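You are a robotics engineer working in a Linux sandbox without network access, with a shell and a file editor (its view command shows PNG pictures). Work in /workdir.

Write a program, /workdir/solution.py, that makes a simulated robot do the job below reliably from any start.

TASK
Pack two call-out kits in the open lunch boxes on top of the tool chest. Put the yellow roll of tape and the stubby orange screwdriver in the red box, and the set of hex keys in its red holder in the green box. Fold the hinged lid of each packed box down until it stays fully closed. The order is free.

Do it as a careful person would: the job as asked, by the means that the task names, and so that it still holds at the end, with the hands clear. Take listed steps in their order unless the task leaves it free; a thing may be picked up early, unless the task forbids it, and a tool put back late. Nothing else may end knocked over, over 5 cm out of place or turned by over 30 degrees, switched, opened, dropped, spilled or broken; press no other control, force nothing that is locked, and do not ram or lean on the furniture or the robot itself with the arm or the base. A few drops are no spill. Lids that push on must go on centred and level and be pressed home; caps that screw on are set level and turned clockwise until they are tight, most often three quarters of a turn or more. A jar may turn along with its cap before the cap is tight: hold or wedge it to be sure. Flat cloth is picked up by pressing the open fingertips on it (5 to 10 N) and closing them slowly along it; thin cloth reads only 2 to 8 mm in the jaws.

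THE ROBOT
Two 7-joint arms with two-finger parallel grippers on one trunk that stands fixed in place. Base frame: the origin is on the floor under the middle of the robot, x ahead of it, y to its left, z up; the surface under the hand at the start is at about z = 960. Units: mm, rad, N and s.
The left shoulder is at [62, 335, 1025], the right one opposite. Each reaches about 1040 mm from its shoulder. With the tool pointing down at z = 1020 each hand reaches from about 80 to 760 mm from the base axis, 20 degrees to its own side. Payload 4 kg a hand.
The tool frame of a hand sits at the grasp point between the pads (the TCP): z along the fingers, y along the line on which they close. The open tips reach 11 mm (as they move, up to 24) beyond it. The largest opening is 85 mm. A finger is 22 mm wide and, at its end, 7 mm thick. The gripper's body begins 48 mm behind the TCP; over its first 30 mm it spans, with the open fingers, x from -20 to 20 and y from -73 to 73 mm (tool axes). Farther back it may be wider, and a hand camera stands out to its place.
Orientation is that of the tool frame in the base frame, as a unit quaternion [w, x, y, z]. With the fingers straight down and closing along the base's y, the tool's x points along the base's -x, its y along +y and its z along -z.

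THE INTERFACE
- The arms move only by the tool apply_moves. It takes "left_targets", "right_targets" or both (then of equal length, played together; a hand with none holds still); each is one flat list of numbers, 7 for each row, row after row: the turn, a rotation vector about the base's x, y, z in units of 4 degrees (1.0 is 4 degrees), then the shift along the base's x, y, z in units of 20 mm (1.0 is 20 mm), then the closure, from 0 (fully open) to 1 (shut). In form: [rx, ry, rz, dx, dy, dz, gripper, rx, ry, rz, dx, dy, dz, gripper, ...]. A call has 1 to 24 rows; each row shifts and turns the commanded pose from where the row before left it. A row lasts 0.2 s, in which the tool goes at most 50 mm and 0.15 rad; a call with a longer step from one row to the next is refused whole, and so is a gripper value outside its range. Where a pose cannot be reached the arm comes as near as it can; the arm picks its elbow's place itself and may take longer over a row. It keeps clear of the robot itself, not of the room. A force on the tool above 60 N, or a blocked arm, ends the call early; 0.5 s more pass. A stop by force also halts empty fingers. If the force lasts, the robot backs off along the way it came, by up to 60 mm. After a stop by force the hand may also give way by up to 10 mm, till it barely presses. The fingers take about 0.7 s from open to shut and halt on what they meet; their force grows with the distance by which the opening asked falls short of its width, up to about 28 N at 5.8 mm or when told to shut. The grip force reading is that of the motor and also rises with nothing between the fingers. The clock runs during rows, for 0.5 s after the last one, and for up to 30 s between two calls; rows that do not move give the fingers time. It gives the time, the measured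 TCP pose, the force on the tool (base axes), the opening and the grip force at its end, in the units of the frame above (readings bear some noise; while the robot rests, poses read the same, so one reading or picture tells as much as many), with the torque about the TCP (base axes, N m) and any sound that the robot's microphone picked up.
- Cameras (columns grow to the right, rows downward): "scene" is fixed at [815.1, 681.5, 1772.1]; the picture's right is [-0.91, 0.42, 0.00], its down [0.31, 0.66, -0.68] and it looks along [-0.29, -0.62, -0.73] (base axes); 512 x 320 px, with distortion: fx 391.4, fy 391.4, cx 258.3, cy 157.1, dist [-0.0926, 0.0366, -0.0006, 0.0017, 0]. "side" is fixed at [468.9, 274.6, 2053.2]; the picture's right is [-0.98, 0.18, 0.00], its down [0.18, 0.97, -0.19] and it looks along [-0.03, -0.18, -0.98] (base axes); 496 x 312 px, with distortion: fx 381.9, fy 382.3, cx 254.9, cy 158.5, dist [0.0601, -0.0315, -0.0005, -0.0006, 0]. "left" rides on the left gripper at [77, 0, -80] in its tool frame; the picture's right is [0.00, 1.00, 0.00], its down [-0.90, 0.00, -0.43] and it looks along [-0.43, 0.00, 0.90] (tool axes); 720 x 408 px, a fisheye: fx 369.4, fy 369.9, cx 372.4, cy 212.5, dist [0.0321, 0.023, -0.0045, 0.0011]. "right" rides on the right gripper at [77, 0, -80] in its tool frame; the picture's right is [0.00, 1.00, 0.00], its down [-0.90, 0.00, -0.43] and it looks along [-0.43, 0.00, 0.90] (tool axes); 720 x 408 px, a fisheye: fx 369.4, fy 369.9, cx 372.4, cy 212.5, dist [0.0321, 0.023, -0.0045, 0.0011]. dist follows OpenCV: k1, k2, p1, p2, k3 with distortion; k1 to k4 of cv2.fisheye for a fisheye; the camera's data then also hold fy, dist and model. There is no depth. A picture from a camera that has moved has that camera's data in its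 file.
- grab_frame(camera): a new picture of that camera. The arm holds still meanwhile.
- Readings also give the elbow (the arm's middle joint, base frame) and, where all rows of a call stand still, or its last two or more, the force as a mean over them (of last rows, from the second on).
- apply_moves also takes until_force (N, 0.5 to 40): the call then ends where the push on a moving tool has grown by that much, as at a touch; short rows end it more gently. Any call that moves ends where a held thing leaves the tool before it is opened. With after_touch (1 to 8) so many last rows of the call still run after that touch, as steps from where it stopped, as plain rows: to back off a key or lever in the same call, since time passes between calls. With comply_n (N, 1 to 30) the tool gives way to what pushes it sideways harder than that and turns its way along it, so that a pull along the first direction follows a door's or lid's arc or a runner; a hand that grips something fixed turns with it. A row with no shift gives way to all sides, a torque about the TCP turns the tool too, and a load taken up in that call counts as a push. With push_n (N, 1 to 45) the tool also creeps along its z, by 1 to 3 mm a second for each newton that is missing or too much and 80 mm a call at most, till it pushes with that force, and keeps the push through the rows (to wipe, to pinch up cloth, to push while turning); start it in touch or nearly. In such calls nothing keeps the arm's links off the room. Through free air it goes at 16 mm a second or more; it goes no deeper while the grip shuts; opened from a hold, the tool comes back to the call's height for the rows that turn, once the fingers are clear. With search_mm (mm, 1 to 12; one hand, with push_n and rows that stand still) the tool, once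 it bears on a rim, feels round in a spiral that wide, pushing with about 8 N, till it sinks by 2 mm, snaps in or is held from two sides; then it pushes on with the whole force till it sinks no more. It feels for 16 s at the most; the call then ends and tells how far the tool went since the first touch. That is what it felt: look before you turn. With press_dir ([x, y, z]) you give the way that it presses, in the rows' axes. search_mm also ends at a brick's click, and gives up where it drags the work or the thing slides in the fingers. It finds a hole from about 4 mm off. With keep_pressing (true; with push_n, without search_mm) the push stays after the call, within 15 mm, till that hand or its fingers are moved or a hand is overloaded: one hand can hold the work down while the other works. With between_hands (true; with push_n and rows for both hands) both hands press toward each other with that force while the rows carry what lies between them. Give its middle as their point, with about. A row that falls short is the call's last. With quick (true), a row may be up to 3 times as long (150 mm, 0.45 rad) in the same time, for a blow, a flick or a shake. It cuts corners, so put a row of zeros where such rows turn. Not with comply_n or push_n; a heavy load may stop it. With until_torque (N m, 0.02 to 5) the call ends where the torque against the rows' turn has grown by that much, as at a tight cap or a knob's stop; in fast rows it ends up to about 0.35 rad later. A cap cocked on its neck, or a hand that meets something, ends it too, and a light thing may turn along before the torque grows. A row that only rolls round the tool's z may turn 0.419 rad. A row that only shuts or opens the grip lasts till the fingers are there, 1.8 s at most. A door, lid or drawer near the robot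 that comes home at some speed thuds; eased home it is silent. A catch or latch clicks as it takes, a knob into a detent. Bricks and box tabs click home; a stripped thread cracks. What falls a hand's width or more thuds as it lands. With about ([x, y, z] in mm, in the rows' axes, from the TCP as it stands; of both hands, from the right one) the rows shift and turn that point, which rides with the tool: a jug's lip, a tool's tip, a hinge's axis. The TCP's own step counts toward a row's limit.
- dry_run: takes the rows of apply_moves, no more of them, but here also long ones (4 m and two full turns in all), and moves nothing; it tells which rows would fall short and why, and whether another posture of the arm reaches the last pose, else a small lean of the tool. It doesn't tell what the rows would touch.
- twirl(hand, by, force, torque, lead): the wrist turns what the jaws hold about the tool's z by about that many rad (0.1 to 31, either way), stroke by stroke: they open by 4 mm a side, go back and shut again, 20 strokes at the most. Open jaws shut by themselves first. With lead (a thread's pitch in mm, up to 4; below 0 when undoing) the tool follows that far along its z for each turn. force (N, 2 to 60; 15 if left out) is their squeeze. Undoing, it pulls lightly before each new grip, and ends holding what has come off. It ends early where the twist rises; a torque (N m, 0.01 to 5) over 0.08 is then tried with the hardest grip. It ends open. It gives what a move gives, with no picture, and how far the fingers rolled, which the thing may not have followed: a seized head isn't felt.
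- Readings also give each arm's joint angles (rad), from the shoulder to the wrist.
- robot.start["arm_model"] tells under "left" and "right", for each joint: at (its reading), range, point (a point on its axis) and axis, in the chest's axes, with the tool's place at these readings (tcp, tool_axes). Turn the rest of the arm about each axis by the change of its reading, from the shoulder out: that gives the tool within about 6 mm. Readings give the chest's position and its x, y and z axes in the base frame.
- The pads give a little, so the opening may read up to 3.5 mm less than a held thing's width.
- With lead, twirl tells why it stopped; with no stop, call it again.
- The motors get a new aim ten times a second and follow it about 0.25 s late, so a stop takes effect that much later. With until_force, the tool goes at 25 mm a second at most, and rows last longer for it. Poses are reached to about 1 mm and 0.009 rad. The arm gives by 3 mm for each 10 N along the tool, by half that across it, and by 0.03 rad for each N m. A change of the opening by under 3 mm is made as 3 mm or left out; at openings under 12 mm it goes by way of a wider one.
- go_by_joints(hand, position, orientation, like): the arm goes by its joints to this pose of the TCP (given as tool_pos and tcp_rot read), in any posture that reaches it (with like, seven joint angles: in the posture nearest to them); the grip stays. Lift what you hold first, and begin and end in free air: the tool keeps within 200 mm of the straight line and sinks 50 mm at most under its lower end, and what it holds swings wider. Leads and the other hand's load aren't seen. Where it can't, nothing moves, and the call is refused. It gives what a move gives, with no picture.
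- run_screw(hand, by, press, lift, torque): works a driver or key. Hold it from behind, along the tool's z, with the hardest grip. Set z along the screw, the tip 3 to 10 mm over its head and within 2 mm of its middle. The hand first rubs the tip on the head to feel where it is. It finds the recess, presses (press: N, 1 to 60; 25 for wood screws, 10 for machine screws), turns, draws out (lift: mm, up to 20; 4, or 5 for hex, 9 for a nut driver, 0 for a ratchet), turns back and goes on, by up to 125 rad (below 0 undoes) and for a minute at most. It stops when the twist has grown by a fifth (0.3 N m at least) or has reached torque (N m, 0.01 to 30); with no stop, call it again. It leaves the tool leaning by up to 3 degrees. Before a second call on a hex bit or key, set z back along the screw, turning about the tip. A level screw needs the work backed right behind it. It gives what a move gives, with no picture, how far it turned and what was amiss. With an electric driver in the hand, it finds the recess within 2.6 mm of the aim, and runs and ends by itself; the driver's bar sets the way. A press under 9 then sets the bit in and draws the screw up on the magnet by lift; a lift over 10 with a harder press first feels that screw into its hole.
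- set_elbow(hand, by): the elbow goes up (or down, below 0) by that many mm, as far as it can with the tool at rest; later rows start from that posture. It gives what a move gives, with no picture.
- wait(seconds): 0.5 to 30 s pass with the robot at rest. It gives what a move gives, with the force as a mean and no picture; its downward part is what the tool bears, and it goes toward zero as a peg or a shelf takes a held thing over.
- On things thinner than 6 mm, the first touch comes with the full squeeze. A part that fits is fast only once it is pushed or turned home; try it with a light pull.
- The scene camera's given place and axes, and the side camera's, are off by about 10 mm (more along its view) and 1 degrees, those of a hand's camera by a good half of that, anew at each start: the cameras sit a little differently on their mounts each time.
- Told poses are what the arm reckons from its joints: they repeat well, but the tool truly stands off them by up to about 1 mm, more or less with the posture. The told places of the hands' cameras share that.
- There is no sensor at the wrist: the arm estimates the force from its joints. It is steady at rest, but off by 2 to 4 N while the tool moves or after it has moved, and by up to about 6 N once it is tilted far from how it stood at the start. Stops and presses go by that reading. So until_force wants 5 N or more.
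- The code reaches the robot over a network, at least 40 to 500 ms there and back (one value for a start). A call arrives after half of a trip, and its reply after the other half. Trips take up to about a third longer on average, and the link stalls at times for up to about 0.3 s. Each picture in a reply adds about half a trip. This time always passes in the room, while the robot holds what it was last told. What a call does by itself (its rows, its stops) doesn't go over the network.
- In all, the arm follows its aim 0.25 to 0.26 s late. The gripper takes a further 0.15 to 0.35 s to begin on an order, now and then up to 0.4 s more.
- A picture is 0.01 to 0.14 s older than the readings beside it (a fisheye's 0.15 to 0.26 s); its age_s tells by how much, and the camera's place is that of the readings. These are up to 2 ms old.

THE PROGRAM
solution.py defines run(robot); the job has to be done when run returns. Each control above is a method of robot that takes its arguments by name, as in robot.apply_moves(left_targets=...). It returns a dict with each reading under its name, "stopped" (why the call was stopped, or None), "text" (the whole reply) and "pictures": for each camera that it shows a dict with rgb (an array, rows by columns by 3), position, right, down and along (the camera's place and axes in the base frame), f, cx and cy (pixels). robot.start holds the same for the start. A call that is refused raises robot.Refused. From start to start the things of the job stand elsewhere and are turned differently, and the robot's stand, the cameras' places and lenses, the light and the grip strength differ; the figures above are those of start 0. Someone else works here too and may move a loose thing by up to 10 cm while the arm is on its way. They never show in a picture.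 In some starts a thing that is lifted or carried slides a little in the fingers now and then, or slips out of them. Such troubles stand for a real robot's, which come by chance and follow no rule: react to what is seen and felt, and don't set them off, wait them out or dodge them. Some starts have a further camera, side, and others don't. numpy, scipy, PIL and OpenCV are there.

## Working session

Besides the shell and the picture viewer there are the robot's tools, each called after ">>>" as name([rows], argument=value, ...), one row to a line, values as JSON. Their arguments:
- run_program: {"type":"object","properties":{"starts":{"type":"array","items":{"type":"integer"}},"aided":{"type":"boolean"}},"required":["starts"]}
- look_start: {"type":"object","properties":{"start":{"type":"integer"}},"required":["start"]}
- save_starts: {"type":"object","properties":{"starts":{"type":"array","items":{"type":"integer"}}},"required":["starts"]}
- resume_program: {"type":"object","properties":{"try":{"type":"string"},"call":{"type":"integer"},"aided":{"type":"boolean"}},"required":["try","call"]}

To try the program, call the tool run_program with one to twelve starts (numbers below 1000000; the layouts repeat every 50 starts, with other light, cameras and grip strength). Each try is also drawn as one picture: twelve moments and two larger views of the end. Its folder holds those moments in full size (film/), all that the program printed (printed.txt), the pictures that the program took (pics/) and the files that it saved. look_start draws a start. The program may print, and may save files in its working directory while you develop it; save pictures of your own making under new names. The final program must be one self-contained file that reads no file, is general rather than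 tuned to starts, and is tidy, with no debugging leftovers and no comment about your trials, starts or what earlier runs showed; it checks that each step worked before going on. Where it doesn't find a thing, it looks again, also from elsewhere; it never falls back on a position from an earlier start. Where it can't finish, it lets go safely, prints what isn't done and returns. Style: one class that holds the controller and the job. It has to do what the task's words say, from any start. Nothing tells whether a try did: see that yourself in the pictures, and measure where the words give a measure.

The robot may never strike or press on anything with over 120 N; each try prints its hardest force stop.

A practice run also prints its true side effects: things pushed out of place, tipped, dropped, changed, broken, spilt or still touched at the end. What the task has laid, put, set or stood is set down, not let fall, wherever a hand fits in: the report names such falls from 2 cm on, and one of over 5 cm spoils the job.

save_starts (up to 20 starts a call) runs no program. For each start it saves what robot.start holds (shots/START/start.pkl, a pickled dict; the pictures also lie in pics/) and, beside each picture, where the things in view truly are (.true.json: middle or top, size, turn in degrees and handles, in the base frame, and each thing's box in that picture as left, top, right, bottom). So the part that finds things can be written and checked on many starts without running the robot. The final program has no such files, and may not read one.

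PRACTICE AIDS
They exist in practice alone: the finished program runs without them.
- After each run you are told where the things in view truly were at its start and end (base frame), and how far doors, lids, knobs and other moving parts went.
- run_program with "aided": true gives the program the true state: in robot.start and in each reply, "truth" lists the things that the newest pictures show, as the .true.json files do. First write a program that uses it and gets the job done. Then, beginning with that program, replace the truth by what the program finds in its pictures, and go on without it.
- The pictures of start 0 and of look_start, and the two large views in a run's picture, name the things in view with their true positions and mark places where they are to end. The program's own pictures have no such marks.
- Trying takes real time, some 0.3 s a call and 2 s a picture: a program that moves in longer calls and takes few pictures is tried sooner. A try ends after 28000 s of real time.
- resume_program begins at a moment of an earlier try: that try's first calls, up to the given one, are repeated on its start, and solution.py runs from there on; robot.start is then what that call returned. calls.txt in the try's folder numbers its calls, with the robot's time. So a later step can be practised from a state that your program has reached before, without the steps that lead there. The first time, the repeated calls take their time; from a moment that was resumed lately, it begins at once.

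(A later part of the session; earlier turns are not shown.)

View /tmp/a.png

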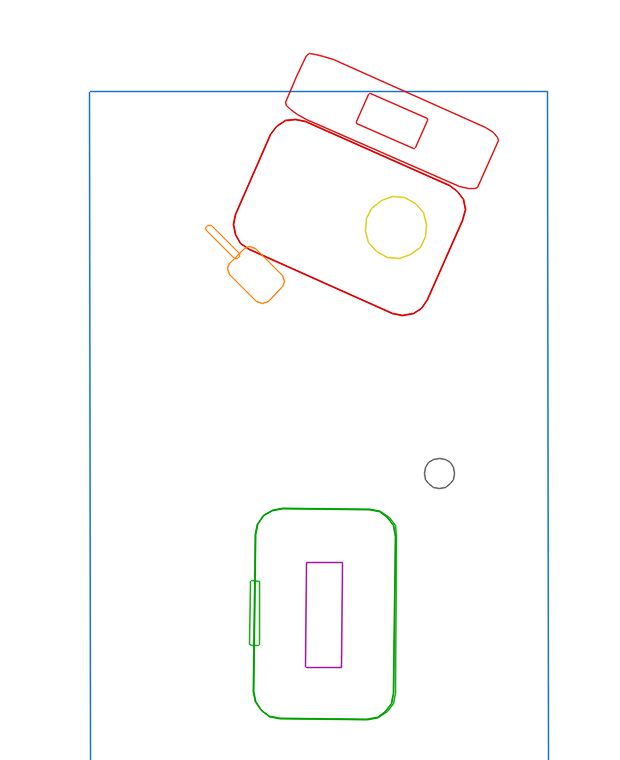

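```bash
cd /workdir/dev; wc -l packer.py; sed -n 1,420p packer.py
```

```text
1452 packer.py
"""Packs two call-out kits into the lunch boxes on the tool chest and shuts the lids.

Things are found by matching coloured 3D models to the hand cameras' pictures.
Grasps, places and paths are chosen by their clearance from all that was found.
Lengths are in mm, angles in rad; a pose is a 4 x 4 matrix in the base frame.
"""
from copy import copy
from types import SimpleNamespace

import cv2
import numpy as np
from scipy.ndimage import map_coordinates
from scipy.sparse.csgraph import dijkstra
from scipy.spatial.transform import Rotation

DEG = np.pi / 180
SIDE = {"left": 1, "right": -1}
OTHER = {"left": "right", "right": "left"}
RED, ORANGE, YELLOW, GREEN, BLUE, SHINY, STEEL, DULL = range(8)

MAT = 960.0                       # height of the chest's top
CHEST = (225.0, 334.0)            # half sizes of its rim
BOX = (105.0, 70.0, 26.5)         # half sizes and corner radius of a box's rim
BOX_RINGS = ((0.0, 9.8), (7.0, 5.5), (43.0, 0.0))                 # height, inset
LID_RINGS = ((0.0, 0.0), (22.3, 3.4), (26.3, 7.5), (29.4, 17.0))
BOX_FLOOR, LID_HEIGHT = 3.0, 29.4
HINGE = (71.8, 44.0)              # its y and z in the box's frame
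LID_OPEN = 105 * DEG
LID_FALLS = 48 * DEG              # from here a lid goes on by its own weight

UPPER_ARM, FOREARM, HAND = 420.8, 314.3, 309.5
WIDE = 85.0                       # largest opening of the jaws
PADS, FINGERS = 20, 32            # how many of a hand's balls make up its pads, and its fingers
EASY, BARRED = 10.0, 100.0        # costs: of what is done at once, of what cannot be done
MOST_STEPS = 36
HOVER = 70.0                      # height of the hand over a grasp or a place

# Tool poses of the left hand, mirrored for the right: x, y, z, heading, tilt, roll.
PARK = (530, 420, 1310, -52, 46, -32)
LOOKOUTS = ((590, 70, 1280, -20, 30, 65), (540, 130, 1340, -10, 30, 0),
            (610, 310, 1300, -15, 28, -55))
MORE_LOOKOUTS = ((680, 170, 1260, -15, 40, -100), (430, 170, 1280, -15, 15, 0),
                 (660, 230, 1260, 0, 35, 100))


def shift(x=0.0, y=0.0, z=0.0):
    """Translations; array arguments give an array of poses."""
    vector = np.stack(np.broadcast_arrays(x, y, z), -1)
    pose = np.tile(np.eye(4), vector.shape[:-1] + (1, 1))
    pose[..., :3, 3] = vector
    return pose


def turn(x=0.0, y=0.0, z=0.0):
    """Rotations by a rotation vector; array arguments give an array of poses."""
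    vector = np.stack(np.broadcast_arrays(x, y, z), -1).astype(float)
    pose = np.tile(np.eye(4), vector.shape[:-1] + (1, 1))
    matrix = Rotation.from_rotvec(vector.reshape(-1, 3)).as_matrix()
    pose[..., :3, :3] = matrix.reshape(vector.shape[:-1] + (3, 3))
    return pose


def moved(pose, points):
    """The points (n x 3) as each of the poses carries them."""
    return points @ pose[..., :3, :3].swapaxes(-1, -2) + pose[..., None, :3, 3]


def combos(*axes):
    """All combinations of the values, as one flat array for each axis."""
    return [axis.ravel() for axis in np.meshgrid(*axes, indexing="ij")]


def ramp(value, zero, one):
    return np.clip((value - zero) / (one - zero), 0, 1)


def outline(a, b, corner, z, inset=0.0, count=5):
    """Points round a rectangle with rounded corners, count on each corner."""
    angle = (np.linspace(0, 1, count) + np.arange(4)[:, None]).ravel() * np.pi / 2
    sx, sy = np.repeat([[1, -1, -1, 1], [1, 1, -1, -1]], count, axis=1)
    radius = corner - inset
    return np.c_[sx * (a - corner) + radius * np.cos(angle),
                 sy * (b - corner) + radius * np.sin(angle), np.full(4 * count, z)]


def around(a, b, corner, z, inset, spacing):
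    """Evenly spaced points on such an outline."""
    corners = outline(a, b, max(corner, inset), z, inset)
    corners = np.vstack([corners, corners[:1]])
    run = np.r_[0, np.cumsum(np.linalg.norm(np.diff(corners, axis=0), axis=1))]
    stops = np.linspace(0, run[-1], int(run[-1] / spacing) + 1, endpoint=False)
    return np.stack([np.interp(stops, run, column) for column in corners.T], 1)


def offset(poses, other):
    """How far poses lie from another one, 50 mm out from their origins."""
    lengths = np.linalg.norm((poses - other)[..., :3, :], axis=-2)
    return lengths[..., 3] + 50 * lengths[..., :3].max(-1)


def line(start, goal, step):
    """Poses on the straight way to a goal, at most a step (or a turn of like size) apart."""
    spin = Rotation.from_matrix(goal[:3, :3] @ start[:3, :3].T).as_rotvec()
    way = goal[:3, 3] - start[:3, 3]
    count = int(max(np.linalg.norm(way), 330 * np.linalg.norm(spin)) / step) + 1
    shares = np.arange(1, count + 1) / count
    poses = turn(*np.outer(spin, shares)) @ start
    poses[:, :3, 3] = start[:3, 3] + np.outer(shares, way)
    return poses


def require(condition, setback):
    if not condition:
        raise RuntimeError(setback)


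def risk(room):
    """The cost of passing something at this distance."""
    return 6 * np.exp(-np.maximum(room, -25) / 5)


def cheapest(plans):
    return min(plans, key=lambda plan: plan.cost)


DOWN = turn(x=np.pi)


class KitPacker:
    """Finds the things on the chest, packs the boxes and shuts them."""

    def __init__(self, robot):
        self.robot = robot
        self.state = robot.start
        self.rng = np.random.default_rng(0)
        self.jaws = {hand: WIDE for hand in SIDE}           # openings asked for
        self.held = None                                    # hand, item and grip while carrying
        self.mount = {hand: np.zeros(6) for hand in SIDE}   # camera corrections
        self.first_views = []
        self.exit = []                                      # hands and poses on the way back out
        self.failed = []                                    # poses that a hand did not get to
        self.missing = set()                                # names of the things being looked for
        self.clicks = self.surveys = 0
        body = np.array(robot.start["chest axes"]).T
        self.shoulder = {hand: body @ robot.start["arm_model"][hand]["point"][1]
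                         + robot.start["chest position"] for hand in SIDE}
        self.chest = self.thing("tool chest", [self.chest_shape()])
        red = self.thing("red box", [self.box_shape(RED, LID_OPEN)], colour=RED, shut=False, clicked=False)
        green = self.thing("green box", [self.box_shape(GREEN, LID_OPEN)], colour=GREEN, shut=False, clicked=False)
        self.boxes = [red, green]
        self.items = [self.thing("tape", [self.tape_shape()], (25, 40, 53, 66, 78, 90), box=red),
                      self.thing("screwdriver", [self.driver_shape()], (-35, -20, 18, 32, 46), box=red),
                      self.thing("hex key set", self.key_set_shapes(), (-38, -24, 24, 38), box=green)]
        self.socket = self.thing("socket", [self.socket_shape()])
        self.things = self.boxes + self.items + [self.socket]

    # ------------------------------------------------------------------ models

    def thing(self, name, shapes, slants=(), **more):
        """Something to be found, with a shape for each way in which it can lie flat or be propped up."""
        propped = [self.propped(shape, slant * DEG) for shape in shapes for slant in slants]
        return SimpleNamespace(name=name, shapes=shapes, propped=propped, shape=shapes[0], pose=None,
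                               lost=True, dropped=False, **more)

    @staticmethod
    def marks(points, normals, colour, patch=1):
        """Surface points with their normal, colour and patch; patch 0 must not show the colour."""
        rows = np.zeros((len(points), 8))
        rows[:, :3], rows[:, 3:6], rows[:, 6:] = points, normals, (colour, patch)
        return rows

    def ring(self, radius, z, slope, colour, patch=1, count=12):
        """Marks round the z axis; slope is the normal's angle from +z in degrees."""
        spokes = turn(z=np.arange(count) * 2 * np.pi / count)[:, :3, :3]
        normal = (np.sin(slope * DEG), 0, np.cos(slope * DEG))
        return self.marks(spokes @ (radius, 0, z), spokes @ normal, colour, patch)

    def strip(self, x0, x1, y, z, normal, colour, patch=1, count=7):
        points = np.c_[np.linspace(x0, x1, count), np.full((count, 2), (y, z))]
        return self.marks(points, normal, colour, patch)

    @staticmethod
    def posed(marks, pose):
        return np.c_[moved(pose, marks[:, :3]), marks[:, 3:6] @ pose[:3, :3].T, marks[:, 6:]]

    @staticmethod
    def slab(pose, a, b, corner, height, wall=0.0, edge=0.0):
        """A solid with rounded corners that stands on its pose; with a wall, an open tube."""
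        return SimpleNamespace(pose=pose, a=a, b=b, corner=corner, height=height,
                               wall=wall, edge=edge)

    def shape(self, marks, slabs, **more):
        marks = self.rng.permutation(np.vstack(marks))
        marks = marks[marks[:, 5] > -0.6]
        radius = np.hypot(marks[:, 0], marks[:, 1]).max()
        shape = SimpleNamespace(marks=marks, slabs=slabs, radius=radius, slant=shift(), **more)
        shape.flat = shape
        return shape

    def propped(self, flat, angle):
        """A shape tipped about its y axis, with its lowest point on the ground."""
        balls, shape = self.item_balls(flat), copy(flat)
        shape.slant = shift(z=(balls[:, 3] - moved(turn(y=angle), balls[:, :3])[:, 2]).max()) @ turn(y=angle)
        shape.marks, shape.symmetry, shape.least = self.posed(flat.marks, shape.slant), 1, flat.least + 0.06
        shape.slabs = [copy(slab) for slab in flat.slabs]
        for slab in shape.slabs:
            slab.pose = shape.slant @ slab.pose
        return shape

    def chest_shape(self):
        a, b = CHEST
        marks = []
        for quarter, (along, out) in enumerate([(a, b), (b, a)] * 2):
            for y, z, colour in ((out, 12, BLUE), (out - 14, 0, DULL)):
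                side = self.strip(20 - along, along - 20, y, z, (0, 0, 1), colour, count=20)
                marks.append(self.posed(side, turn(z=quarter * np.pi / 2)))
        rim = self.slab(shift(), a + 4, b + 4, 1, 12, wall=8)
        bench = self.slab(shift(a + 320), 300, 900, 1, 45)
        bench_things = self.slab(shift(a + 425), 300, 900, 1, 900)
        post = self.slab(shift(a + 25, -b - 125), 45, 45, 1, 900)
        cabinets = self.slab(shift(0, -b - 330), a, 300, 1, 50)
        return self.shape(marks, [rim, bench, bench_things, post, cabinets], symmetry=2)

    @staticmethod
    def lid_pose(angle):
        return shift(0, *HINGE) @ turn(x=-angle) @ shift(y=-HINGE[0])

    def lid_slabs(self, angle):
        """The lid and the catch on its front edge."""
        return [self.slab(self.lid_pose(angle), *BOX, LID_HEIGHT, edge=15),
                self.slab(self.lid_pose(angle) @ shift(0, -BOX[1], -20), 32, 4, 1, 32)]

    def box_shape(self, colour, angle):
        x, y = combos(np.linspace(-84, 84, 19), np.linspace(-50, 50, 12))
        lid = [around(*BOX, z, inset, 9) for z, inset in ((1, 1), (12, 3), (23, 5), (28, 14))]
        lid.append(np.c_[x, y, np.full(len(x), 29)])
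        base = [around(*BOX, z, inset, 9) for z, inset in ((7, 6), (19, 4), (31, 3), (42, 1))]
        points = np.vstack(base + [moved(self.lid_pose(angle), np.vstack(lid))])
        walls = self.slab(shift(), *BOX, BOX_RINGS[-1][0], wall=4)
        foot = self.slab(shift(), *BOX, 12, wall=10)
        return self.shape([self.marks(points, (0, 0, 1), colour)],
                          [walls, foot] + self.lid_slabs(angle), symmetry=1, angle=angle)

    def tape_shape(self):
        marks = [self.ring(22, 19, 0, YELLOW), self.ring(29, 19, 0, YELLOW, count=16),
                 self.ring(31, 5, 90, YELLOW), self.ring(31, 13, 90, YELLOW),
                 self.ring(4, 19, 0, YELLOW, 0, 4), self.ring(12, 19, 0, YELLOW, 0)]
        return self.shape(marks, [self.slab(shift(), 31, 31, 31, 19)], symmetry=24, least=0.58,
                          width=62, height=19, holds=(0,), pushes=range(0, 360, 45))

    def driver_shape(self):
        profile = ((-47, 5, 170, ORANGE), (-45.5, 11, 140, ORANGE), (-42, 15.5, 110, ORANGE),
                   (-35, 17, 90, DULL), (-25, 17, 90, DULL), (-14, 15, 80, DULL),
                   (-5, 12.5, 90, ORANGE, 2), (2, 13.5, 90, ORANGE, 2), (5, 8, 10, ORANGE, 2))
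        lying = shift(z=16.5) @ turn(y=np.pi / 2)
        marks = [self.posed(self.ring(radius, x, *look), lying) for x, radius, *look in profile]
        marks.append(self.strip(10, 30, 0, 17, (0, 0, 1), STEEL))
        marks += [self.strip(16, 44, y, 17, (0, 0, 1), STEEL, 0, 4) for y in (-9, 9)]
        slabs = [self.slab(shift(-21), 27, 18, 8, 33, edge=14),
                 self.slab(shift(26, 0, 13), 22, 3.5, 3, 7)]
        return self.shape(marks, slabs, symmetry=1, least=0.58,
                          width=36, height=33, holds=(-25, -29, -21), pushes=(0, 90, -90))

    def key_set_shapes(self):
        """The set with its keys on top, upside down, and on its side."""
        up, shapes = (0, 0, 1), []
        for face, width, height in (("keys", 36, 28), ("back", 36, 28), ("side", 28, 36)):
            if face == "keys":
                marks = [self.strip(-43, 31, -7.5, 26, up, YELLOW), self.strip(-43, 21, 0, 26, up, BLUE)]
            else:
                marks = [self.strip(-25, 25, y, height, up, RED, 2) for y in (-6, 6)]
                marks += [self.strip(x, x, y, height, up, RED, 0, 2) for x in (-60, 60) for y in (-8, 8)]
            for side in (-1, 1):
                edge = side * width / 2
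                marks.append(self.strip(-51, 51, edge - 2 * side, height - 0.5, up, RED, count=11))
                marks += [self.strip(-50, 50, edge, z, (0, side, 0), RED) for z in (2, 2 if face == "side" else 16)]
                if face != "keys":
                    marks += [self.strip(-45, 45, edge + 6 * side, z, (0, lean * side, 0.45), RED, 0)
                              for z, lean in ((0, 0.9), (height, -0.9))]
            shapes.append(self.shape(marks, [self.slab(shift(), 52.5, width / 2, 1, height)],
                                     symmetry=1, least=0.45 if face == "keys" else 0.7, width=width, height=height,
                                     holds=(0, -16, 16, -32, 32), pushes=(0, 90, 180, -90)))
        return shapes

    def socket_shape(self):
        marks = [self.ring(10, 40, 0, SHINY), self.ring(18, 40, 0, SHINY, 0),
                 self.ring(13.5, 22, 90, DULL), self.ring(2, 40, 0, DULL, count=4)]
        marks[0][:, 7] = 1 + np.arange(12) // 4
        return self.shape(marks, [self.slab(shift(), 15, 15, 15, 41)], symmetry=24, least=0.53)

    # ------------------------------------------------------------------ pictures

    def view(self, hand, picture):
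        """A picture with its colour maps and the robot's own parts that may hide things."""
        rgb = cv2.GaussianBlur(picture["rgb"].astype(np.float32), (0, 0), 0.6)
        hue, sat, value = cv2.split(cv2.cvtColor(rgb, cv2.COLOR_RGB2HSV))
        greys = value[(sat < 0.35) & (value > 25)]
        level = np.clip(np.percentile(greys, 20), 45, 85) if greys.size else 60
        vivid = ramp(sat, 0.16, 0.28) * ramp(sat * value, 22, 45)
        bands = ((0, 14), (33, 16), (58, 15), (120, 36), (212, 24))
        maps = [vivid * ramp(np.abs((hue - middle + 180) % 360 - 180), half + 4, half - 4)
                for middle, half in bands]
        per_mm = picture["f"] / (picture["position"][2] - MAT)
        disc = cv2.getStructuringElement(cv2.MORPH_ELLIPSE, (int(7 * per_mm) * 2 + 1,) * 2)
        bright = ramp(cv2.morphologyEx(value, cv2.MORPH_TOPHAT, disc), 15, 45) * ramp(sat, 0.45, 0.3)
        pale = ramp(cv2.morphologyEx(sat * value, cv2.MORPH_BLACKHAT, disc), 15, 45)
        maps += [bright, np.maximum(bright, pale)]
        maps.append(ramp(value / level, 2.6, 1.9) * ramp(sat * value, 65, 35))
        red, green, blue = cv2.split(rgb)
        redness, greenness = red - np.maximum(green, blue), green - np.maximum(red, blue)
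        is_red = (redness > 0.22 * value + 6) & (np.abs(green - blue) < 0.45 * redness)
        camera = np.eye(4)
        camera[:3] = np.c_[picture["right"], picture["down"], picture["along"], picture["position"]]
        return SimpleNamespace(
            hand=hand, picture=picture, camera=camera, size=value.shape,
            maps={blur: np.stack([cv2.GaussianBlur(np.uint8(255 * m), (0, 0), mm * per_mm)
                                  for m in maps]) for blur, mm in (("coarse", 5), ("fine", 1.2))},
            tint={RED: (redness, is_red), GREEN: (greenness, greenness > 0.08 * value + 5)},
            robot=np.vstack([self.arm_now(arm) for arm in SIDE]))

    def camera(self, view):
        mount = self.mount[view.hand]
        return view.camera @ shift(*mount[:3]) @ turn(*mount[3:] / 1000)

    def project(self, view, points):
        """Pixels of the points in a fisheye picture, and their distances."""
        camera, lens = self.camera(view), view.picture
        x, y, z = np.moveaxis((points - camera[:3, 3]) @ camera[:3, :3], -1, 0)
        off_axis = np.sqrt(x * x + y * y) + 1e-9
        angle = np.minimum(np.arctan2(off_axis, z), 1.6)
        scale = angle * np.polyval([*lens["dist"][::-1], 1], angle * angle) / off_axis
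        pixels = np.stack([lens["f"] * x * scale + lens["cx"], lens["fy"] * y * scale + lens["cy"]], -1)
        return pixels, np.sqrt(off_axis * off_axis + z * z)

    def cover(self, view, thing):
        """Distances, at a quarter of the picture's size, of all that can hide the thing."""
        balls = [view.robot]
        for other in self.things:
            if other is not thing and other.pose is not None:
                points = moved(other.pose, other.shape.marks[:, :3])
                balls.append(np.c_[points, np.full(len(points), 6.0)])
        balls = np.vstack(balls)
        pixels, distance = self.project(view, balls[:, :3])
        radius = view.picture["f"] * balls[:, 3] / distance
        height, width = view.size
        near = (np.abs(pixels - (width / 2, height / 2)) < (width / 2, height / 2) + radius[:, None]).all(1)
        near &= distance > 2 * balls[:, 3]
        depth = np.full((height // 4 + 1, width // 4 + 1), np.inf, np.float32)
        for i in np.flatnonzero(near)[np.argsort(-distance[near])]:
            cv2.circle(depth, (int(pixels[i, 0] * 4), int(pixels[i, 1] * 4)), int(radius[i] * 4),
                       float(distance[i]), -1, shift=4)
        return depth

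    @staticmethod
    def in_sight(view, cover, pixels, distance):
        """Which points the view shows, and their nearest rows and columns."""
        height, width = view.size
        column = np.clip(pixels[..., 0] + 0.5, 0, width - 1).astype(int)
        row = np.clip(pixels[..., 1] + 0.5, 0, height - 1).astype(int)
        framed = (column > 0) & (column < width - 1) & (row > 0) & (row < height - 1)
        return framed & (distance < cover[row // 4, column // 4] + 8), row, column

    def agreement(self, marks, poses, sights, blur):
        """How well all patches match at each pose (0 to 1), and the share that the best view shows."""
        points = moved(poses, marks[:, :3])
        normals = marks[:, 3:6] @ poses[:, :3, :3].swapaxes(1, 2)
        colour, wanted = marks[:, 6].astype(int), marks[:, 7] > 0
        kind = 4 * colour + marks[:, 7]
        groups = (kind[:, None] == np.unique(kind)).astype(float)
        hits = looks = shown = 0
        for view, cover in sights:
            pixels, distance = self.project(view, points)
            visible, row, column = self.in_sight(view, cover, pixels, distance)
            towards = self.camera(view)[:3, 3] - points
            facing = ramp(np.einsum("mnk,mnk->mn", towards, normals) / distance, 0.1, 0.4)
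            weight = visible * facing * (400 / distance) ** 2
            found = view.maps[blur][colour, row, column] / 255
            hits = hits + (weight * np.where(wanted, found, 1 - found)) @ groups
            looks = looks + weight @ groups
            clear = visible * facing * ramp(distance, 680, 520)
            shown = np.maximum(shown, clear.sum(1) / (facing.sum(1) + 1e-6))
        doubt = 0.05 * groups.sum(0)
        share = (hits + 0.2 * doubt) / (looks + doubt)
        return np.exp(np.log(share + 0.02).mean(1)), shown

    def rough_scores(self, marks, poses, sights):
        score, shown = np.hstack([self.agreement(marks, part, sights, "coarse")
                                  for part in np.array_split(poses, len(poses) // 300 + 1)])
        return score * ramp(shown, -0.7, 0.8)

    def polish(self, shape, pose, sights, steps=(4, 2, 1, 0.5)):
        """Climbs to the best match near a pose; gives the pose, its score and the share shown."""
        x, y, spin = combos((0, -1, 1), (0, -1, 1), (0, -1, 1) if shape.symmetry < 24 else (0,))
        for step in steps:
            for _ in range(6):
                poses = pose @ shift(step * x, step * y) @ turn(z=step * spin / shape.radius)
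                score, shown = self.agreement(shape.marks[:150], poses, sights,
                                              "coarse" if step > 3 else "fine")
                best = score.argmax()
                pose = poses[best]
                if best == 0:
                    break
        return pose, score[best], shown[best]

    def support(self, x, y):
        """Height of what a small thing rests on: the floor of a box, or the mat."""
        z = np.full(np.shape(x), MAT)
        for box in self.boxes:
            if box.pose is not None:
                local = moved(np.linalg.inv(box.pose), np.stack([x, y, z], -1).reshape(-1, 3))
                z = z + BOX_FLOOR * (np.abs(local[:, :2]) < BOX[:2]).all(1).reshape(z.shape)
        return z

    def candidates(self, shape, sights, spots, keep, count):
        """The best distinct matches of a shape near the spots: pose, score, share shown."""
        marks = shape.marks[:120]
        spun = np.vstack([self.posed(part, turn(z=2.4 * i))
                          for i, part in enumerate(np.array_split(np.vstack([marks, marks]), 30))])
        rough = self.rough_scores(spun, spots, sights)
        yaws = turn(z=np.arange(24 // shape.symmetry) * np.pi / 12)
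```

```bash
cd /workdir/dev; sed -n 420,800p packer.py
```

```text
        yaws = turn(z=np.arange(24 // shape.symmetry) * np.pi / 12)
        poses = (spots[np.argsort(-rough)[:keep], None] @ yaws).reshape(-1, 4, 4)
        score = self.rough_scores(marks, poses, sights)
        found = []
        for _ in range(count):
            first = poses[score.argmax()]
            match = self.polish(shape, first, sights, (8, 4, 2, 1, 0.5))
            if all(self.apart(match[0], other[0], shape) > 0.2 * shape.radius for other in found):
                found.append(match)
            for pose in (first, match[0]):
                score[self.apart(poses, pose, shape) < 0.5 * shape.radius] = 0
        return sorted(found, key=lambda match: -match[1])

    @staticmethod
    def apart(poses, pose, shape):
        """About how far the shape's points lie apart between the poses."""
        gap = np.linalg.norm(poses[..., :3, 3] - pose[:3, 3], axis=-1)
        spin = np.linalg.norm(poses[..., :3, 0] - pose[:3, 0], axis=-1)
        return gap + shape.radius * spin * (shape.symmetry < 24)

    def mat_spots(self, step, margin):
        """Positions all over the chest's top."""
        x, y = combos(*[np.arange(margin - half, half - margin + 1, step) for half in CHEST])
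        return self.chest.pose @ shift(x, y)

    def find_chest(self, views):
        sights = [(view, self.cover(view, self.chest)) for view in views]
        x, y, yaw = combos(np.arange(450, 780, 8), np.arange(-160, 161, 8), np.array([-4, 0, 4]) * DEG)
        poses, shape = shift(x, y, MAT) @ turn(z=yaw), self.chest.shape
        score = self.rough_scores(shape.marks[:120], poses, sights)
        pose, score, _ = self.polish(shape, poses[score.argmax()], sights)
        if score > 0.4:
            self.chest.pose, self.chest.lost = pose, False

    def find_small(self, thing, views):
        """Searches the whole top for an item or the socket.

        What has fallen, or is not found lying flat, may be propped up: that takes a survey's views to tell.
        """
        sights = [(view, self.cover(view, thing)) for view in views]
        solids = self.solids(other for other in [self.chest] + self.things if other is not thing and not other.lost)
        spots = self.mat_spots(8, 12)
        spots[:, 2, 3] = self.support(spots[:, 0, 3], spots[:, 1, 3])
        gaps = self.distance(spots[:, :3, 3] + (0, 0, 22), solids)
        matches = [(-np.inf, None, 0, 0, thing.shape)]

        def match(shape, spots, count, most_room):
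            for pose, score, shown in self.candidates(shape, sights, spots, 150, count):
                if -7 < self.ball_room(pose, self.item_balls(shape), solids).min() < most_room:
                    merit = (score * ramp(shown, -0.7, 0.8) - shape.least) / (1 - shape.least)
                    matches.append((merit, pose, score, shown, shape))
            return max(matches, key=lambda found: found[0])

        for shape in thing.shapes:
            best = match(shape, spots[gaps > 8], 8, np.inf)
        if len(views) > 2 and (thing.dropped or best[0] < 0):
            for shape in thing.propped:
                on_edge = shape.slant[2, 2] < 0.1
                best = match(shape, spots[(gaps < 60) | on_edge], 3, np.inf if on_edge else 10)
        _, pose, score, shown, shape = best
        thing.lost = score < shape.least or shown < 0.5
        if not thing.lost:
            thing.pose, thing.shape = pose, shape
        self.note("search", thing.name, score, shown, None if pose is None else pose[:3, 3], shape)

    def track_small(self, thing, views, measure):
        """Checks an item or the socket where it was last seen, and searches if it is gone.

        Small changes of its pose are taken over only on request, as a chance view may be a poor one.
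        """
        if not thing.lost:
            sights = [(view, self.cover(view, thing)) for view in views]
            pose, score, shown = self.polish(thing.shape, thing.pose, sights)
            self.note("track", thing.name, score, shown, pose[:3, 3], measure)
            if shown < 0.6:
                return
            if score > thing.shape.least and (measure or self.apart(pose, thing.pose, thing.shape) > 15):
                thing.pose = pose
            if score > thing.shape.least / (1 if measure else 2):
                return
        thing.lost = True
        if len(views) > 2 or not thing.dropped:
            self.find_small(thing, views)

    # ------------------------------------------------------------------ box outlines

    def box_parts(self, angle):
        """Corners of the convex parts of a box: its base and its lid, as one part if that is down."""
        base, lid = (np.vstack([outline(*BOX, z, inset) for z, inset in rings])
                     for rings in (BOX_RINGS, LID_RINGS))
        parts = base, moved(self.lid_pose(angle), lid)
        return parts if angle > 15 * DEG else [np.vstack(parts)]

    @staticmethod
    def silhouette(eye, parts):
        """Points on the outline of convex parts: two corners and a share between them."""
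        def flat(points, basis):
            local = (points - eye) @ basis
            return np.float32(local[:, :2] / np.maximum(local[:, 2:], 1) * 400), local[:, 2]

        hulls, first = [], 0
        for part in parts:
            along = part.mean(0) - eye
            along /= np.linalg.norm(along)
            across = np.cross(along, (1, 0.01, 0))
            across /= np.linalg.norm(across)
            basis = np.c_[across, np.cross(along, across), along]
            points, depth = flat(part, basis)
            order = cv2.convexHull(points, returnPoints=False)[:, 0]
            if depth.min() > 10:
                hulls.append((basis, points[order], order + first))
            first += len(part)
        corners, samples = np.vstack(parts), [np.zeros((0, 3))]
        for basis, _, order in hulls:
            rows = []
            for i, j in zip(order, np.roll(order, -1)):
                count = int(np.linalg.norm(corners[i] - corners[j]) / 8 + 0.7)
                rows += [(i, j, (k + 0.5) / count) for k in range(count)]
            rows = np.array(rows)
            points = KitPacker.between(corners, rows)
            for other, hull, _ in hulls:
                if other is not basis:
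                    rows = rows[[cv2.pointPolygonTest(hull, (float(u), float(v)), True) < -8 * 400 / abs(depth)
                                 for (u, v), depth in zip(*flat(points, other))]]
            samples.append(rows)
        return np.vstack(samples)

    @staticmethod
    def between(corners, rows):
        first, second = corners[rows[:, 0].astype(int)], corners[rows[:, 1].astype(int)]
        return first + rows[:, 2:] * (second - first)

    def edges(self, view, cover, colour, parts, window):
        """Looks across a box's expected outline for the edge of its colour."""
        corners = np.vstack(parts)
        rows = self.silhouette(self.camera(view)[:3, 3], parts)
        pixels, distance = self.project(view, self.between(corners, rows))
        visible = self.in_sight(view, cover, pixels, distance)[0]
        rows, pixels = rows[visible], pixels[visible]
        per_mm = np.clip(view.picture["f"] / distance[visible], 0.8, 3)[:, None]
        tangent = self.project(view, self.between(corners, rows + (0, 0, 0.01)))[0] - pixels
        normal = tangent[:, ::-1] * (1, -1) / np.linalg.norm(tangent, axis=1, keepdims=True)
        offsets = np.arange(-window - 3, window + 3.1, 0.5)
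        probes = pixels[:, None] + offsets[:, None] * (normal * per_mm)[:, None]
        tint, inside = (map_coordinates(np.float32(layer), probes.T[::-1], order=1, cval=np.nan).T
                        for layer in view.tint[colour])
        offsets = offsets[6:-6]
        fall = np.where((inside[:, :-12] > 0.5) & (inside[:, 12:] < 0.5), tint[:, 4:-8] - tint[:, 8:-4], 0)
        peak = (fall * np.exp(-0.5 * (offsets / window) ** 2)).argmax(1)
        top = fall[np.arange(len(peak)), peak]
        weight = np.maximum(fall - top[:, None] / 2, 0) * (np.abs(offsets - offsets[peak, None]) < 2.6)
        offset = weight @ offsets / (weight.sum(1) + 1e-6)
        found = top > 6
        return SimpleNamespace(counts=(len(rows), found.sum(), (inside.max(1) < 0.5).sum()),
                               rows=rows[found], normal=(normal / per_mm)[found],
                               pixels=(pixels + offset[:, None] * normal * per_mm)[found])

    def fit_boxes(self, boxes, views, windows, lid_spread, calibrate=False):
        """Fits poses and lids (and the cameras' mounts) to the outlines in the views.

        Gives how many outline points were in sight, were found, and were far from any of the colour.
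        """
        covers = [[self.cover(view, box) for view in views] for box in boxes]
        starts = [(box.pose, box.shape.angle) for box in boxes]
        values = np.zeros(4 * len(boxes))
        spread = np.tile([20, 20, 20, lid_spread], len(boxes))
        if calibrate:
            values = np.concatenate([values, *self.mount.values()])
            spread = np.concatenate([spread, np.tile([5, 5, 5, 10, 10, 10], 2)])

        def assume(values):
            if calibrate:
                self.mount = dict(zip(SIDE, values[-12:].reshape(2, 6)))
            changes = values[:4 * len(boxes)].reshape(-1, 4)
            return [(pose @ shift(x, y) @ turn(z=spin / 100), angle + lid / 100)
                    for (pose, angle), (x, y, spin, lid) in zip(starts, changes)]

        def parts(values):
            return [[moved(pose, part) for part in self.box_parts(angle)]
                    for pose, angle in assume(values)]

        def misses(values):
            result = []
            for shape, row in zip(parts(values), seen):
                for view, edge in zip(views, row):
                    pixels = self.project(view, self.between(np.vstack(shape), edge.rows))[0]
                    result.append(((pixels - edge.pixels) * edge.normal).sum(1))
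            return np.concatenate(result)

        for window in windows:
            seen = [[self.edges(view, cover, box.colour, shape, window)
                     for view, cover in zip(views, row)]
                    for box, shape, row in zip(boxes, parts(values), covers)]
            miss = misses(values)
            slope = np.stack([misses(values + 1e-3 * unit) - miss for unit in np.eye(len(values))], 1) / 1e-3
            step = np.zeros(len(values))
            for _ in range(4):
                weighted = slope.T / (1 + (4 * (miss + slope @ step) / window) ** 2)
                step = -np.linalg.solve(weighted @ slope + np.diag(spread ** -2),
                                        weighted @ miss + values / spread ** 2)
            values = values + step
        for box, (pose, angle) in zip(boxes, assume(values)):
            box.pose, box.shape = pose, self.box_shape(box.colour, angle)
        return np.sum([edge.counts for row in seen for edge in row], axis=0)

    def find_box(self, box, views, calibrate=False):
        """Searches the whole top for a box, first with its lid as it was last seen."""
        sights = [(view, self.cover(view, box)) for view in views]
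        mount = self.mount
        fits = [(0.65, True, box.pose, box.shape, mount)]
        for angle in sorted((0, 35 * DEG, 70 * DEG, LID_OPEN), key=lambda angle: abs(angle - box.shape.angle)):
            shape = self.box_shape(box.colour, angle)
            for pose, _, _ in self.candidates(shape, sights, self.mat_spots(20, 50), 500, 10)[:4]:
                box.pose, box.shape, self.mount = pose, shape, mount
                expected, found, _ = self.fit_boxes([box], views, (30, 20, 14, 8, 5, 4),
                                                    1.0 if calibrate else 10.0, calibrate)
                fits.append((found / (expected + 20), False, box.pose, box.shape, self.mount))
            if max(fit[0] for fit in fits) > 0.8:
                break
        score, box.lost, box.pose, box.shape, self.mount = max(fits, key=lambda fit: fit[0])
        self.note("search", box.name, score, box.shape.angle / DEG)

    def track_box(self, box, views):
        """Checks a box where it was last seen, and searches if it is gone."""
        if not box.lost:
            pose, shape = box.pose, box.shape
            expected, found, blank = self.fit_boxes([box], views, (10, 6, 4), 0.3)
            self.note("track", box.name, expected, found, blank, box.pose[:3, 3], box.shape.angle / DEG)
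            if found > max(0.7 * expected, 24):
                return
            box.pose, box.shape = pose, shape
            if blank < 0.15 * expected + 8:
                return
        self.find_box(box, views)

    # ------------------------------------------------------------------ the arms' shape

    def tool(self, hand):
        w, x, y, z = self.state[hand + "_tcp_rot"]
        return shift(*self.state[hand + "_tool_pos"]) @ turn(*Rotation.from_quat([x, y, z, w]).as_rotvec())

    def gap(self, hand):
        return self.state[hand + "_finger_gap"]

    @staticmethod
    def tip(gap):
        """How far the fingertips reach beyond the TCP at an opening."""
        return 24.3 - 57 * (1 - np.sqrt(1 - ((gap / 2 - 5) / 57) ** 2))

    def hand_balls(self, gap):
        """The hand as balls in the tool's frame (x, y, z, radius), those of the pads first."""
        tip, y = self.tip(gap), gap / 2
        finger = [(x, y + 3.7, tip - back, 3.7) for back in (3.7, 12) for x in (-7.5, 0, 7.5)]
        finger += [(x, y + r, tip - back, r) for back, r in ((22, 5), (33, 6.5)) for x in (-5.5, 5.5)]
        links = [(x, side, z, r) for x in (-6, 6) for side, z, r in (
            (y + 16, tip - 52, 15), (y * 0.6 + 30, tip / 2 - 60, 16), (45 + 0.16 * y, -72, 18))]
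        rest = [(0, 18, -70, 24), (-44, 10, -89, 17), (-44, 10, -106, 17), (58, 28, -150, 24)]
        paired = np.array(finger + links + rest)
        paired = np.stack([paired, paired * (1, -1, 1, 1)], 1).reshape(-1, 4)
        single = [(0, 0, z, 41) for z in range(-100, -251, -30)]
        single += [(0, 0, -280, 48), (0, 0, -HAND, 56), (83, 0, -92, 28), (55, 0, -108, 15), (58, 0, -150, 24)]
        return np.vstack([paired, single])

    def arm_now(self, hand):
        """Balls that cover a hand and its forearm as they stand."""
        tool, balls = self.tool(hand), self.hand_balls(self.gap(hand))
        forearm = np.linspace((tool @ (0, 0, -HAND, 1))[:3], self.state[hand + "_elbow"], 6)[1:]
        return np.vstack([np.c_[moved(tool, balls[:, :3]), balls[:, 3] + 2], np.c_[forearm, np.full(5, 52)]])

    def posture(self, hand, poses):
        """Joint angles that reach the poses with the elbow up, the elbows, and the arm's span."""
        arm = poses[:, :3, 3] - HAND * poses[:, :3, 2] - self.shoulder[hand]
        span = np.linalg.norm(arm, axis=1)
        heading = np.arctan2(arm[:, 1], arm[:, 0])
        bend = np.arccos(np.clip((span ** 2 - UPPER_ARM ** 2 - FOREARM ** 2) / (2 * UPPER_ARM * FOREARM), -1, 1))
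        lean = (np.arctan2(np.hypot(arm[:, 0], arm[:, 1]), arm[:, 2])
                - np.arctan2(FOREARM * np.sin(bend), UPPER_ARM + FOREARM * np.cos(bend)))
        forearm = turn(z=heading) @ turn(y=lean + bend)
        wrist, side = forearm.swapaxes(1, 2) @ poses, SIDE[hand]
        joints = np.c_[-side * heading, lean, 0 * lean, bend,
                       side * np.arctan2(wrist[:, 1, 2], wrist[:, 0, 2]),
                       np.arccos(np.clip(wrist[:, 2, 2], -1, 1)),
                       side * np.arctan2(-wrist[:, 2, 1], wrist[:, 2, 0])]
        return joints, forearm[:, :3, 2], span

    def strain(self, hand, poses):
        """The cost of coming near the end of the arm's reach or of a joint's range."""
        joints, _, span = self.posture(hand, poses)
        spent = np.c_[(span - 680) / 48, (joints[:, 3] - 2.1) / 0.3, (np.abs(joints[:, 4]) - 1.2) / 0.8,
                      (joints[:, 5] - 1.7) / 0.28, (0.6 - joints[:, 5]) / 0.4, (np.abs(joints[:, 6]) - 1.7) / 0.9]
        upright = 2 * np.maximum(0.15 - joints[:, 1], 0)
        return 2 * (np.maximum(spent, 0) ** 3).sum(1) + upright + BARRED * (spent > 1).any(1)

    def bearing(self, hand, x, y):
        return turn(z=np.arctan2(y - self.shoulder[hand][1], x - self.shoulder[hand][0]))

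    def to_poses(self, hand, coords):
        """Poses from x, y, z, the tool's outward and sideways lean, and its roll."""
        x, y, z, outward, sideways, roll = np.transpose(coords)
        return shift(x, y, z) @ self.bearing(hand, x, y) @ turn(sideways, -outward) @ DOWN @ turn(z=roll)

    def to_coords(self, hand, pose):
        local = self.bearing(hand, *pose[:2, 3]).T @ pose
        level = np.hypot(*local[:2, 2]) + 1e-9
        outward, sideways = local[:2, 2] * np.arctan2(level, -local[2, 2]) / level
        rest = (turn(sideways, -outward) @ DOWN).T @ local
        return np.r_[pose[:3, 3], outward, sideways, np.arctan2(rest[1, 0], rest[0, 0])]

    @staticmethod
    def station(hand, spot):
        x, y, z, heading, tilt, roll = np.multiply(spot, (1, SIDE[hand], 1, SIDE[hand] * DEG, DEG, SIDE[hand] * DEG))
        return shift(x, y, z) @ turn(z=heading) @ turn(y=-tilt) @ DOWN @ turn(z=roll)

    # ------------------------------------------------------------------ clearance

    @staticmethod
    def solids(things):
        """The slabs of the things, each with the pose of its owner."""
        return [(thing.pose, slab) for thing in things if thing.pose is not None for slab in thing.shape.slabs]

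    def obstacles(self, hand, ignored):
        """All that a hand can run into, but for one thing; the other hand counts as parked."""
        parked = self.station(OTHER[hand], PARK), self.slab(shift(z=-370), 105, 105, 105, 395, edge=60)
        return self.solids(thing for thing in [self.chest] + self.things if thing is not ignored) + [parked]

    @staticmethod
    def distance(points, solids):
        """Signed distance of each point from the nearest solid."""
        flat_points = np.float32(points).reshape(-1, 3).T
        nearest = np.full(flat_points.shape[1], 1000, np.float32)
        for owner, slab in solids:
            inverse = np.float32(np.linalg.inv(owner @ slab.pose))
            x, y, z = inverse[:3, :3] @ flat_points + inverse[:3, 3:]
            x, y = np.abs(x) - (slab.a - slab.corner), np.abs(y) - (slab.b - slab.corner)
            out = np.sqrt(np.maximum(x, 0) ** 2 + np.maximum(y, 0) ** 2) + np.minimum(np.maximum(x, y), 0)
            out -= slab.corner
            if slab.wall:
                out = np.abs(out + slab.wall / 2) - slab.wall / 2
            edge = np.float32(slab.edge) * (z > slab.height / 2)
            out, up = out + edge, np.maximum(z - slab.height, -z) + edge
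            gap = np.sqrt(np.maximum(out, 0) ** 2 + np.maximum(up, 0) ** 2) + np.minimum(np.maximum(out, up), 0)
            nearest = np.minimum(nearest, gap - edge)
        return nearest.reshape(points.shape[:-1])

    def ball_room(self, poses, balls, solids):
        """Distance from the solids of each ball, as each pose carries it."""
        return self.distance(moved(poses, balls[:, :3]), solids) - balls[:, 3]

    def hand_room(self, hand, poses, gap, solids):
        """Distance of hand and forearm from the solids and, but for the pads, from the mat."""
        balls = self.hand_balls(gap)
        points = moved(poses, balls[:, :3])
        wrist = poses[:, :3, 3] - HAND * poses[:, :3, 2]
        forearm = wrist[:, None] - self.posture(hand, poses)[1][:, None] * np.array([[70], [140], [210]])
        points, radius = np.concatenate([points, forearm], 1), np.r_[balls[:, 3], [56] * 3]
        over_mat = (points[:, PADS:, 2] - radius[PADS:]).min(1) - MAT
        return np.minimum((self.distance(points, solids) - radius).min(1), over_mat)

    def pinches(self, poses, width, opening, solids):
        """Whether the fingers would meet the mat or one of the solids as they close on an item."""
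        swept = np.vstack([self.hand_balls(gap)[:FINGERS] for gap in np.linspace(width, opening, 3)])
        mat = self.chest.pose, self.slab(shift(z=-100), *CHEST, 1, 100)
        return self.ball_room(poses, swept, solids + [mat]).min(-1) < 1

    @staticmethod
    def item_balls(shape):
        """Balls along the upper and lower outline of an item."""
        balls = []
        for slab in shape.slabs:
            radius = min(5, slab.b)
            for z in (radius, slab.height - radius):
                points = moved(slab.pose, around(slab.a, slab.b, slab.corner, z, radius, 11))
                balls.append(np.c_[points, np.full(len(points), radius)])
        return np.vstack(balls)

    def inside(self, item, box):
        """Whether all of an item lies within the walls of a box."""
        space = [(box.pose, self.slab(shift(z=-100), *BOX, 300))]
        return self.ball_room(item.pose, self.item_balls(item.shape) * (1, 1, 1, 0), space).max() < 0

    # ------------------------------------------------------------------ planning
```

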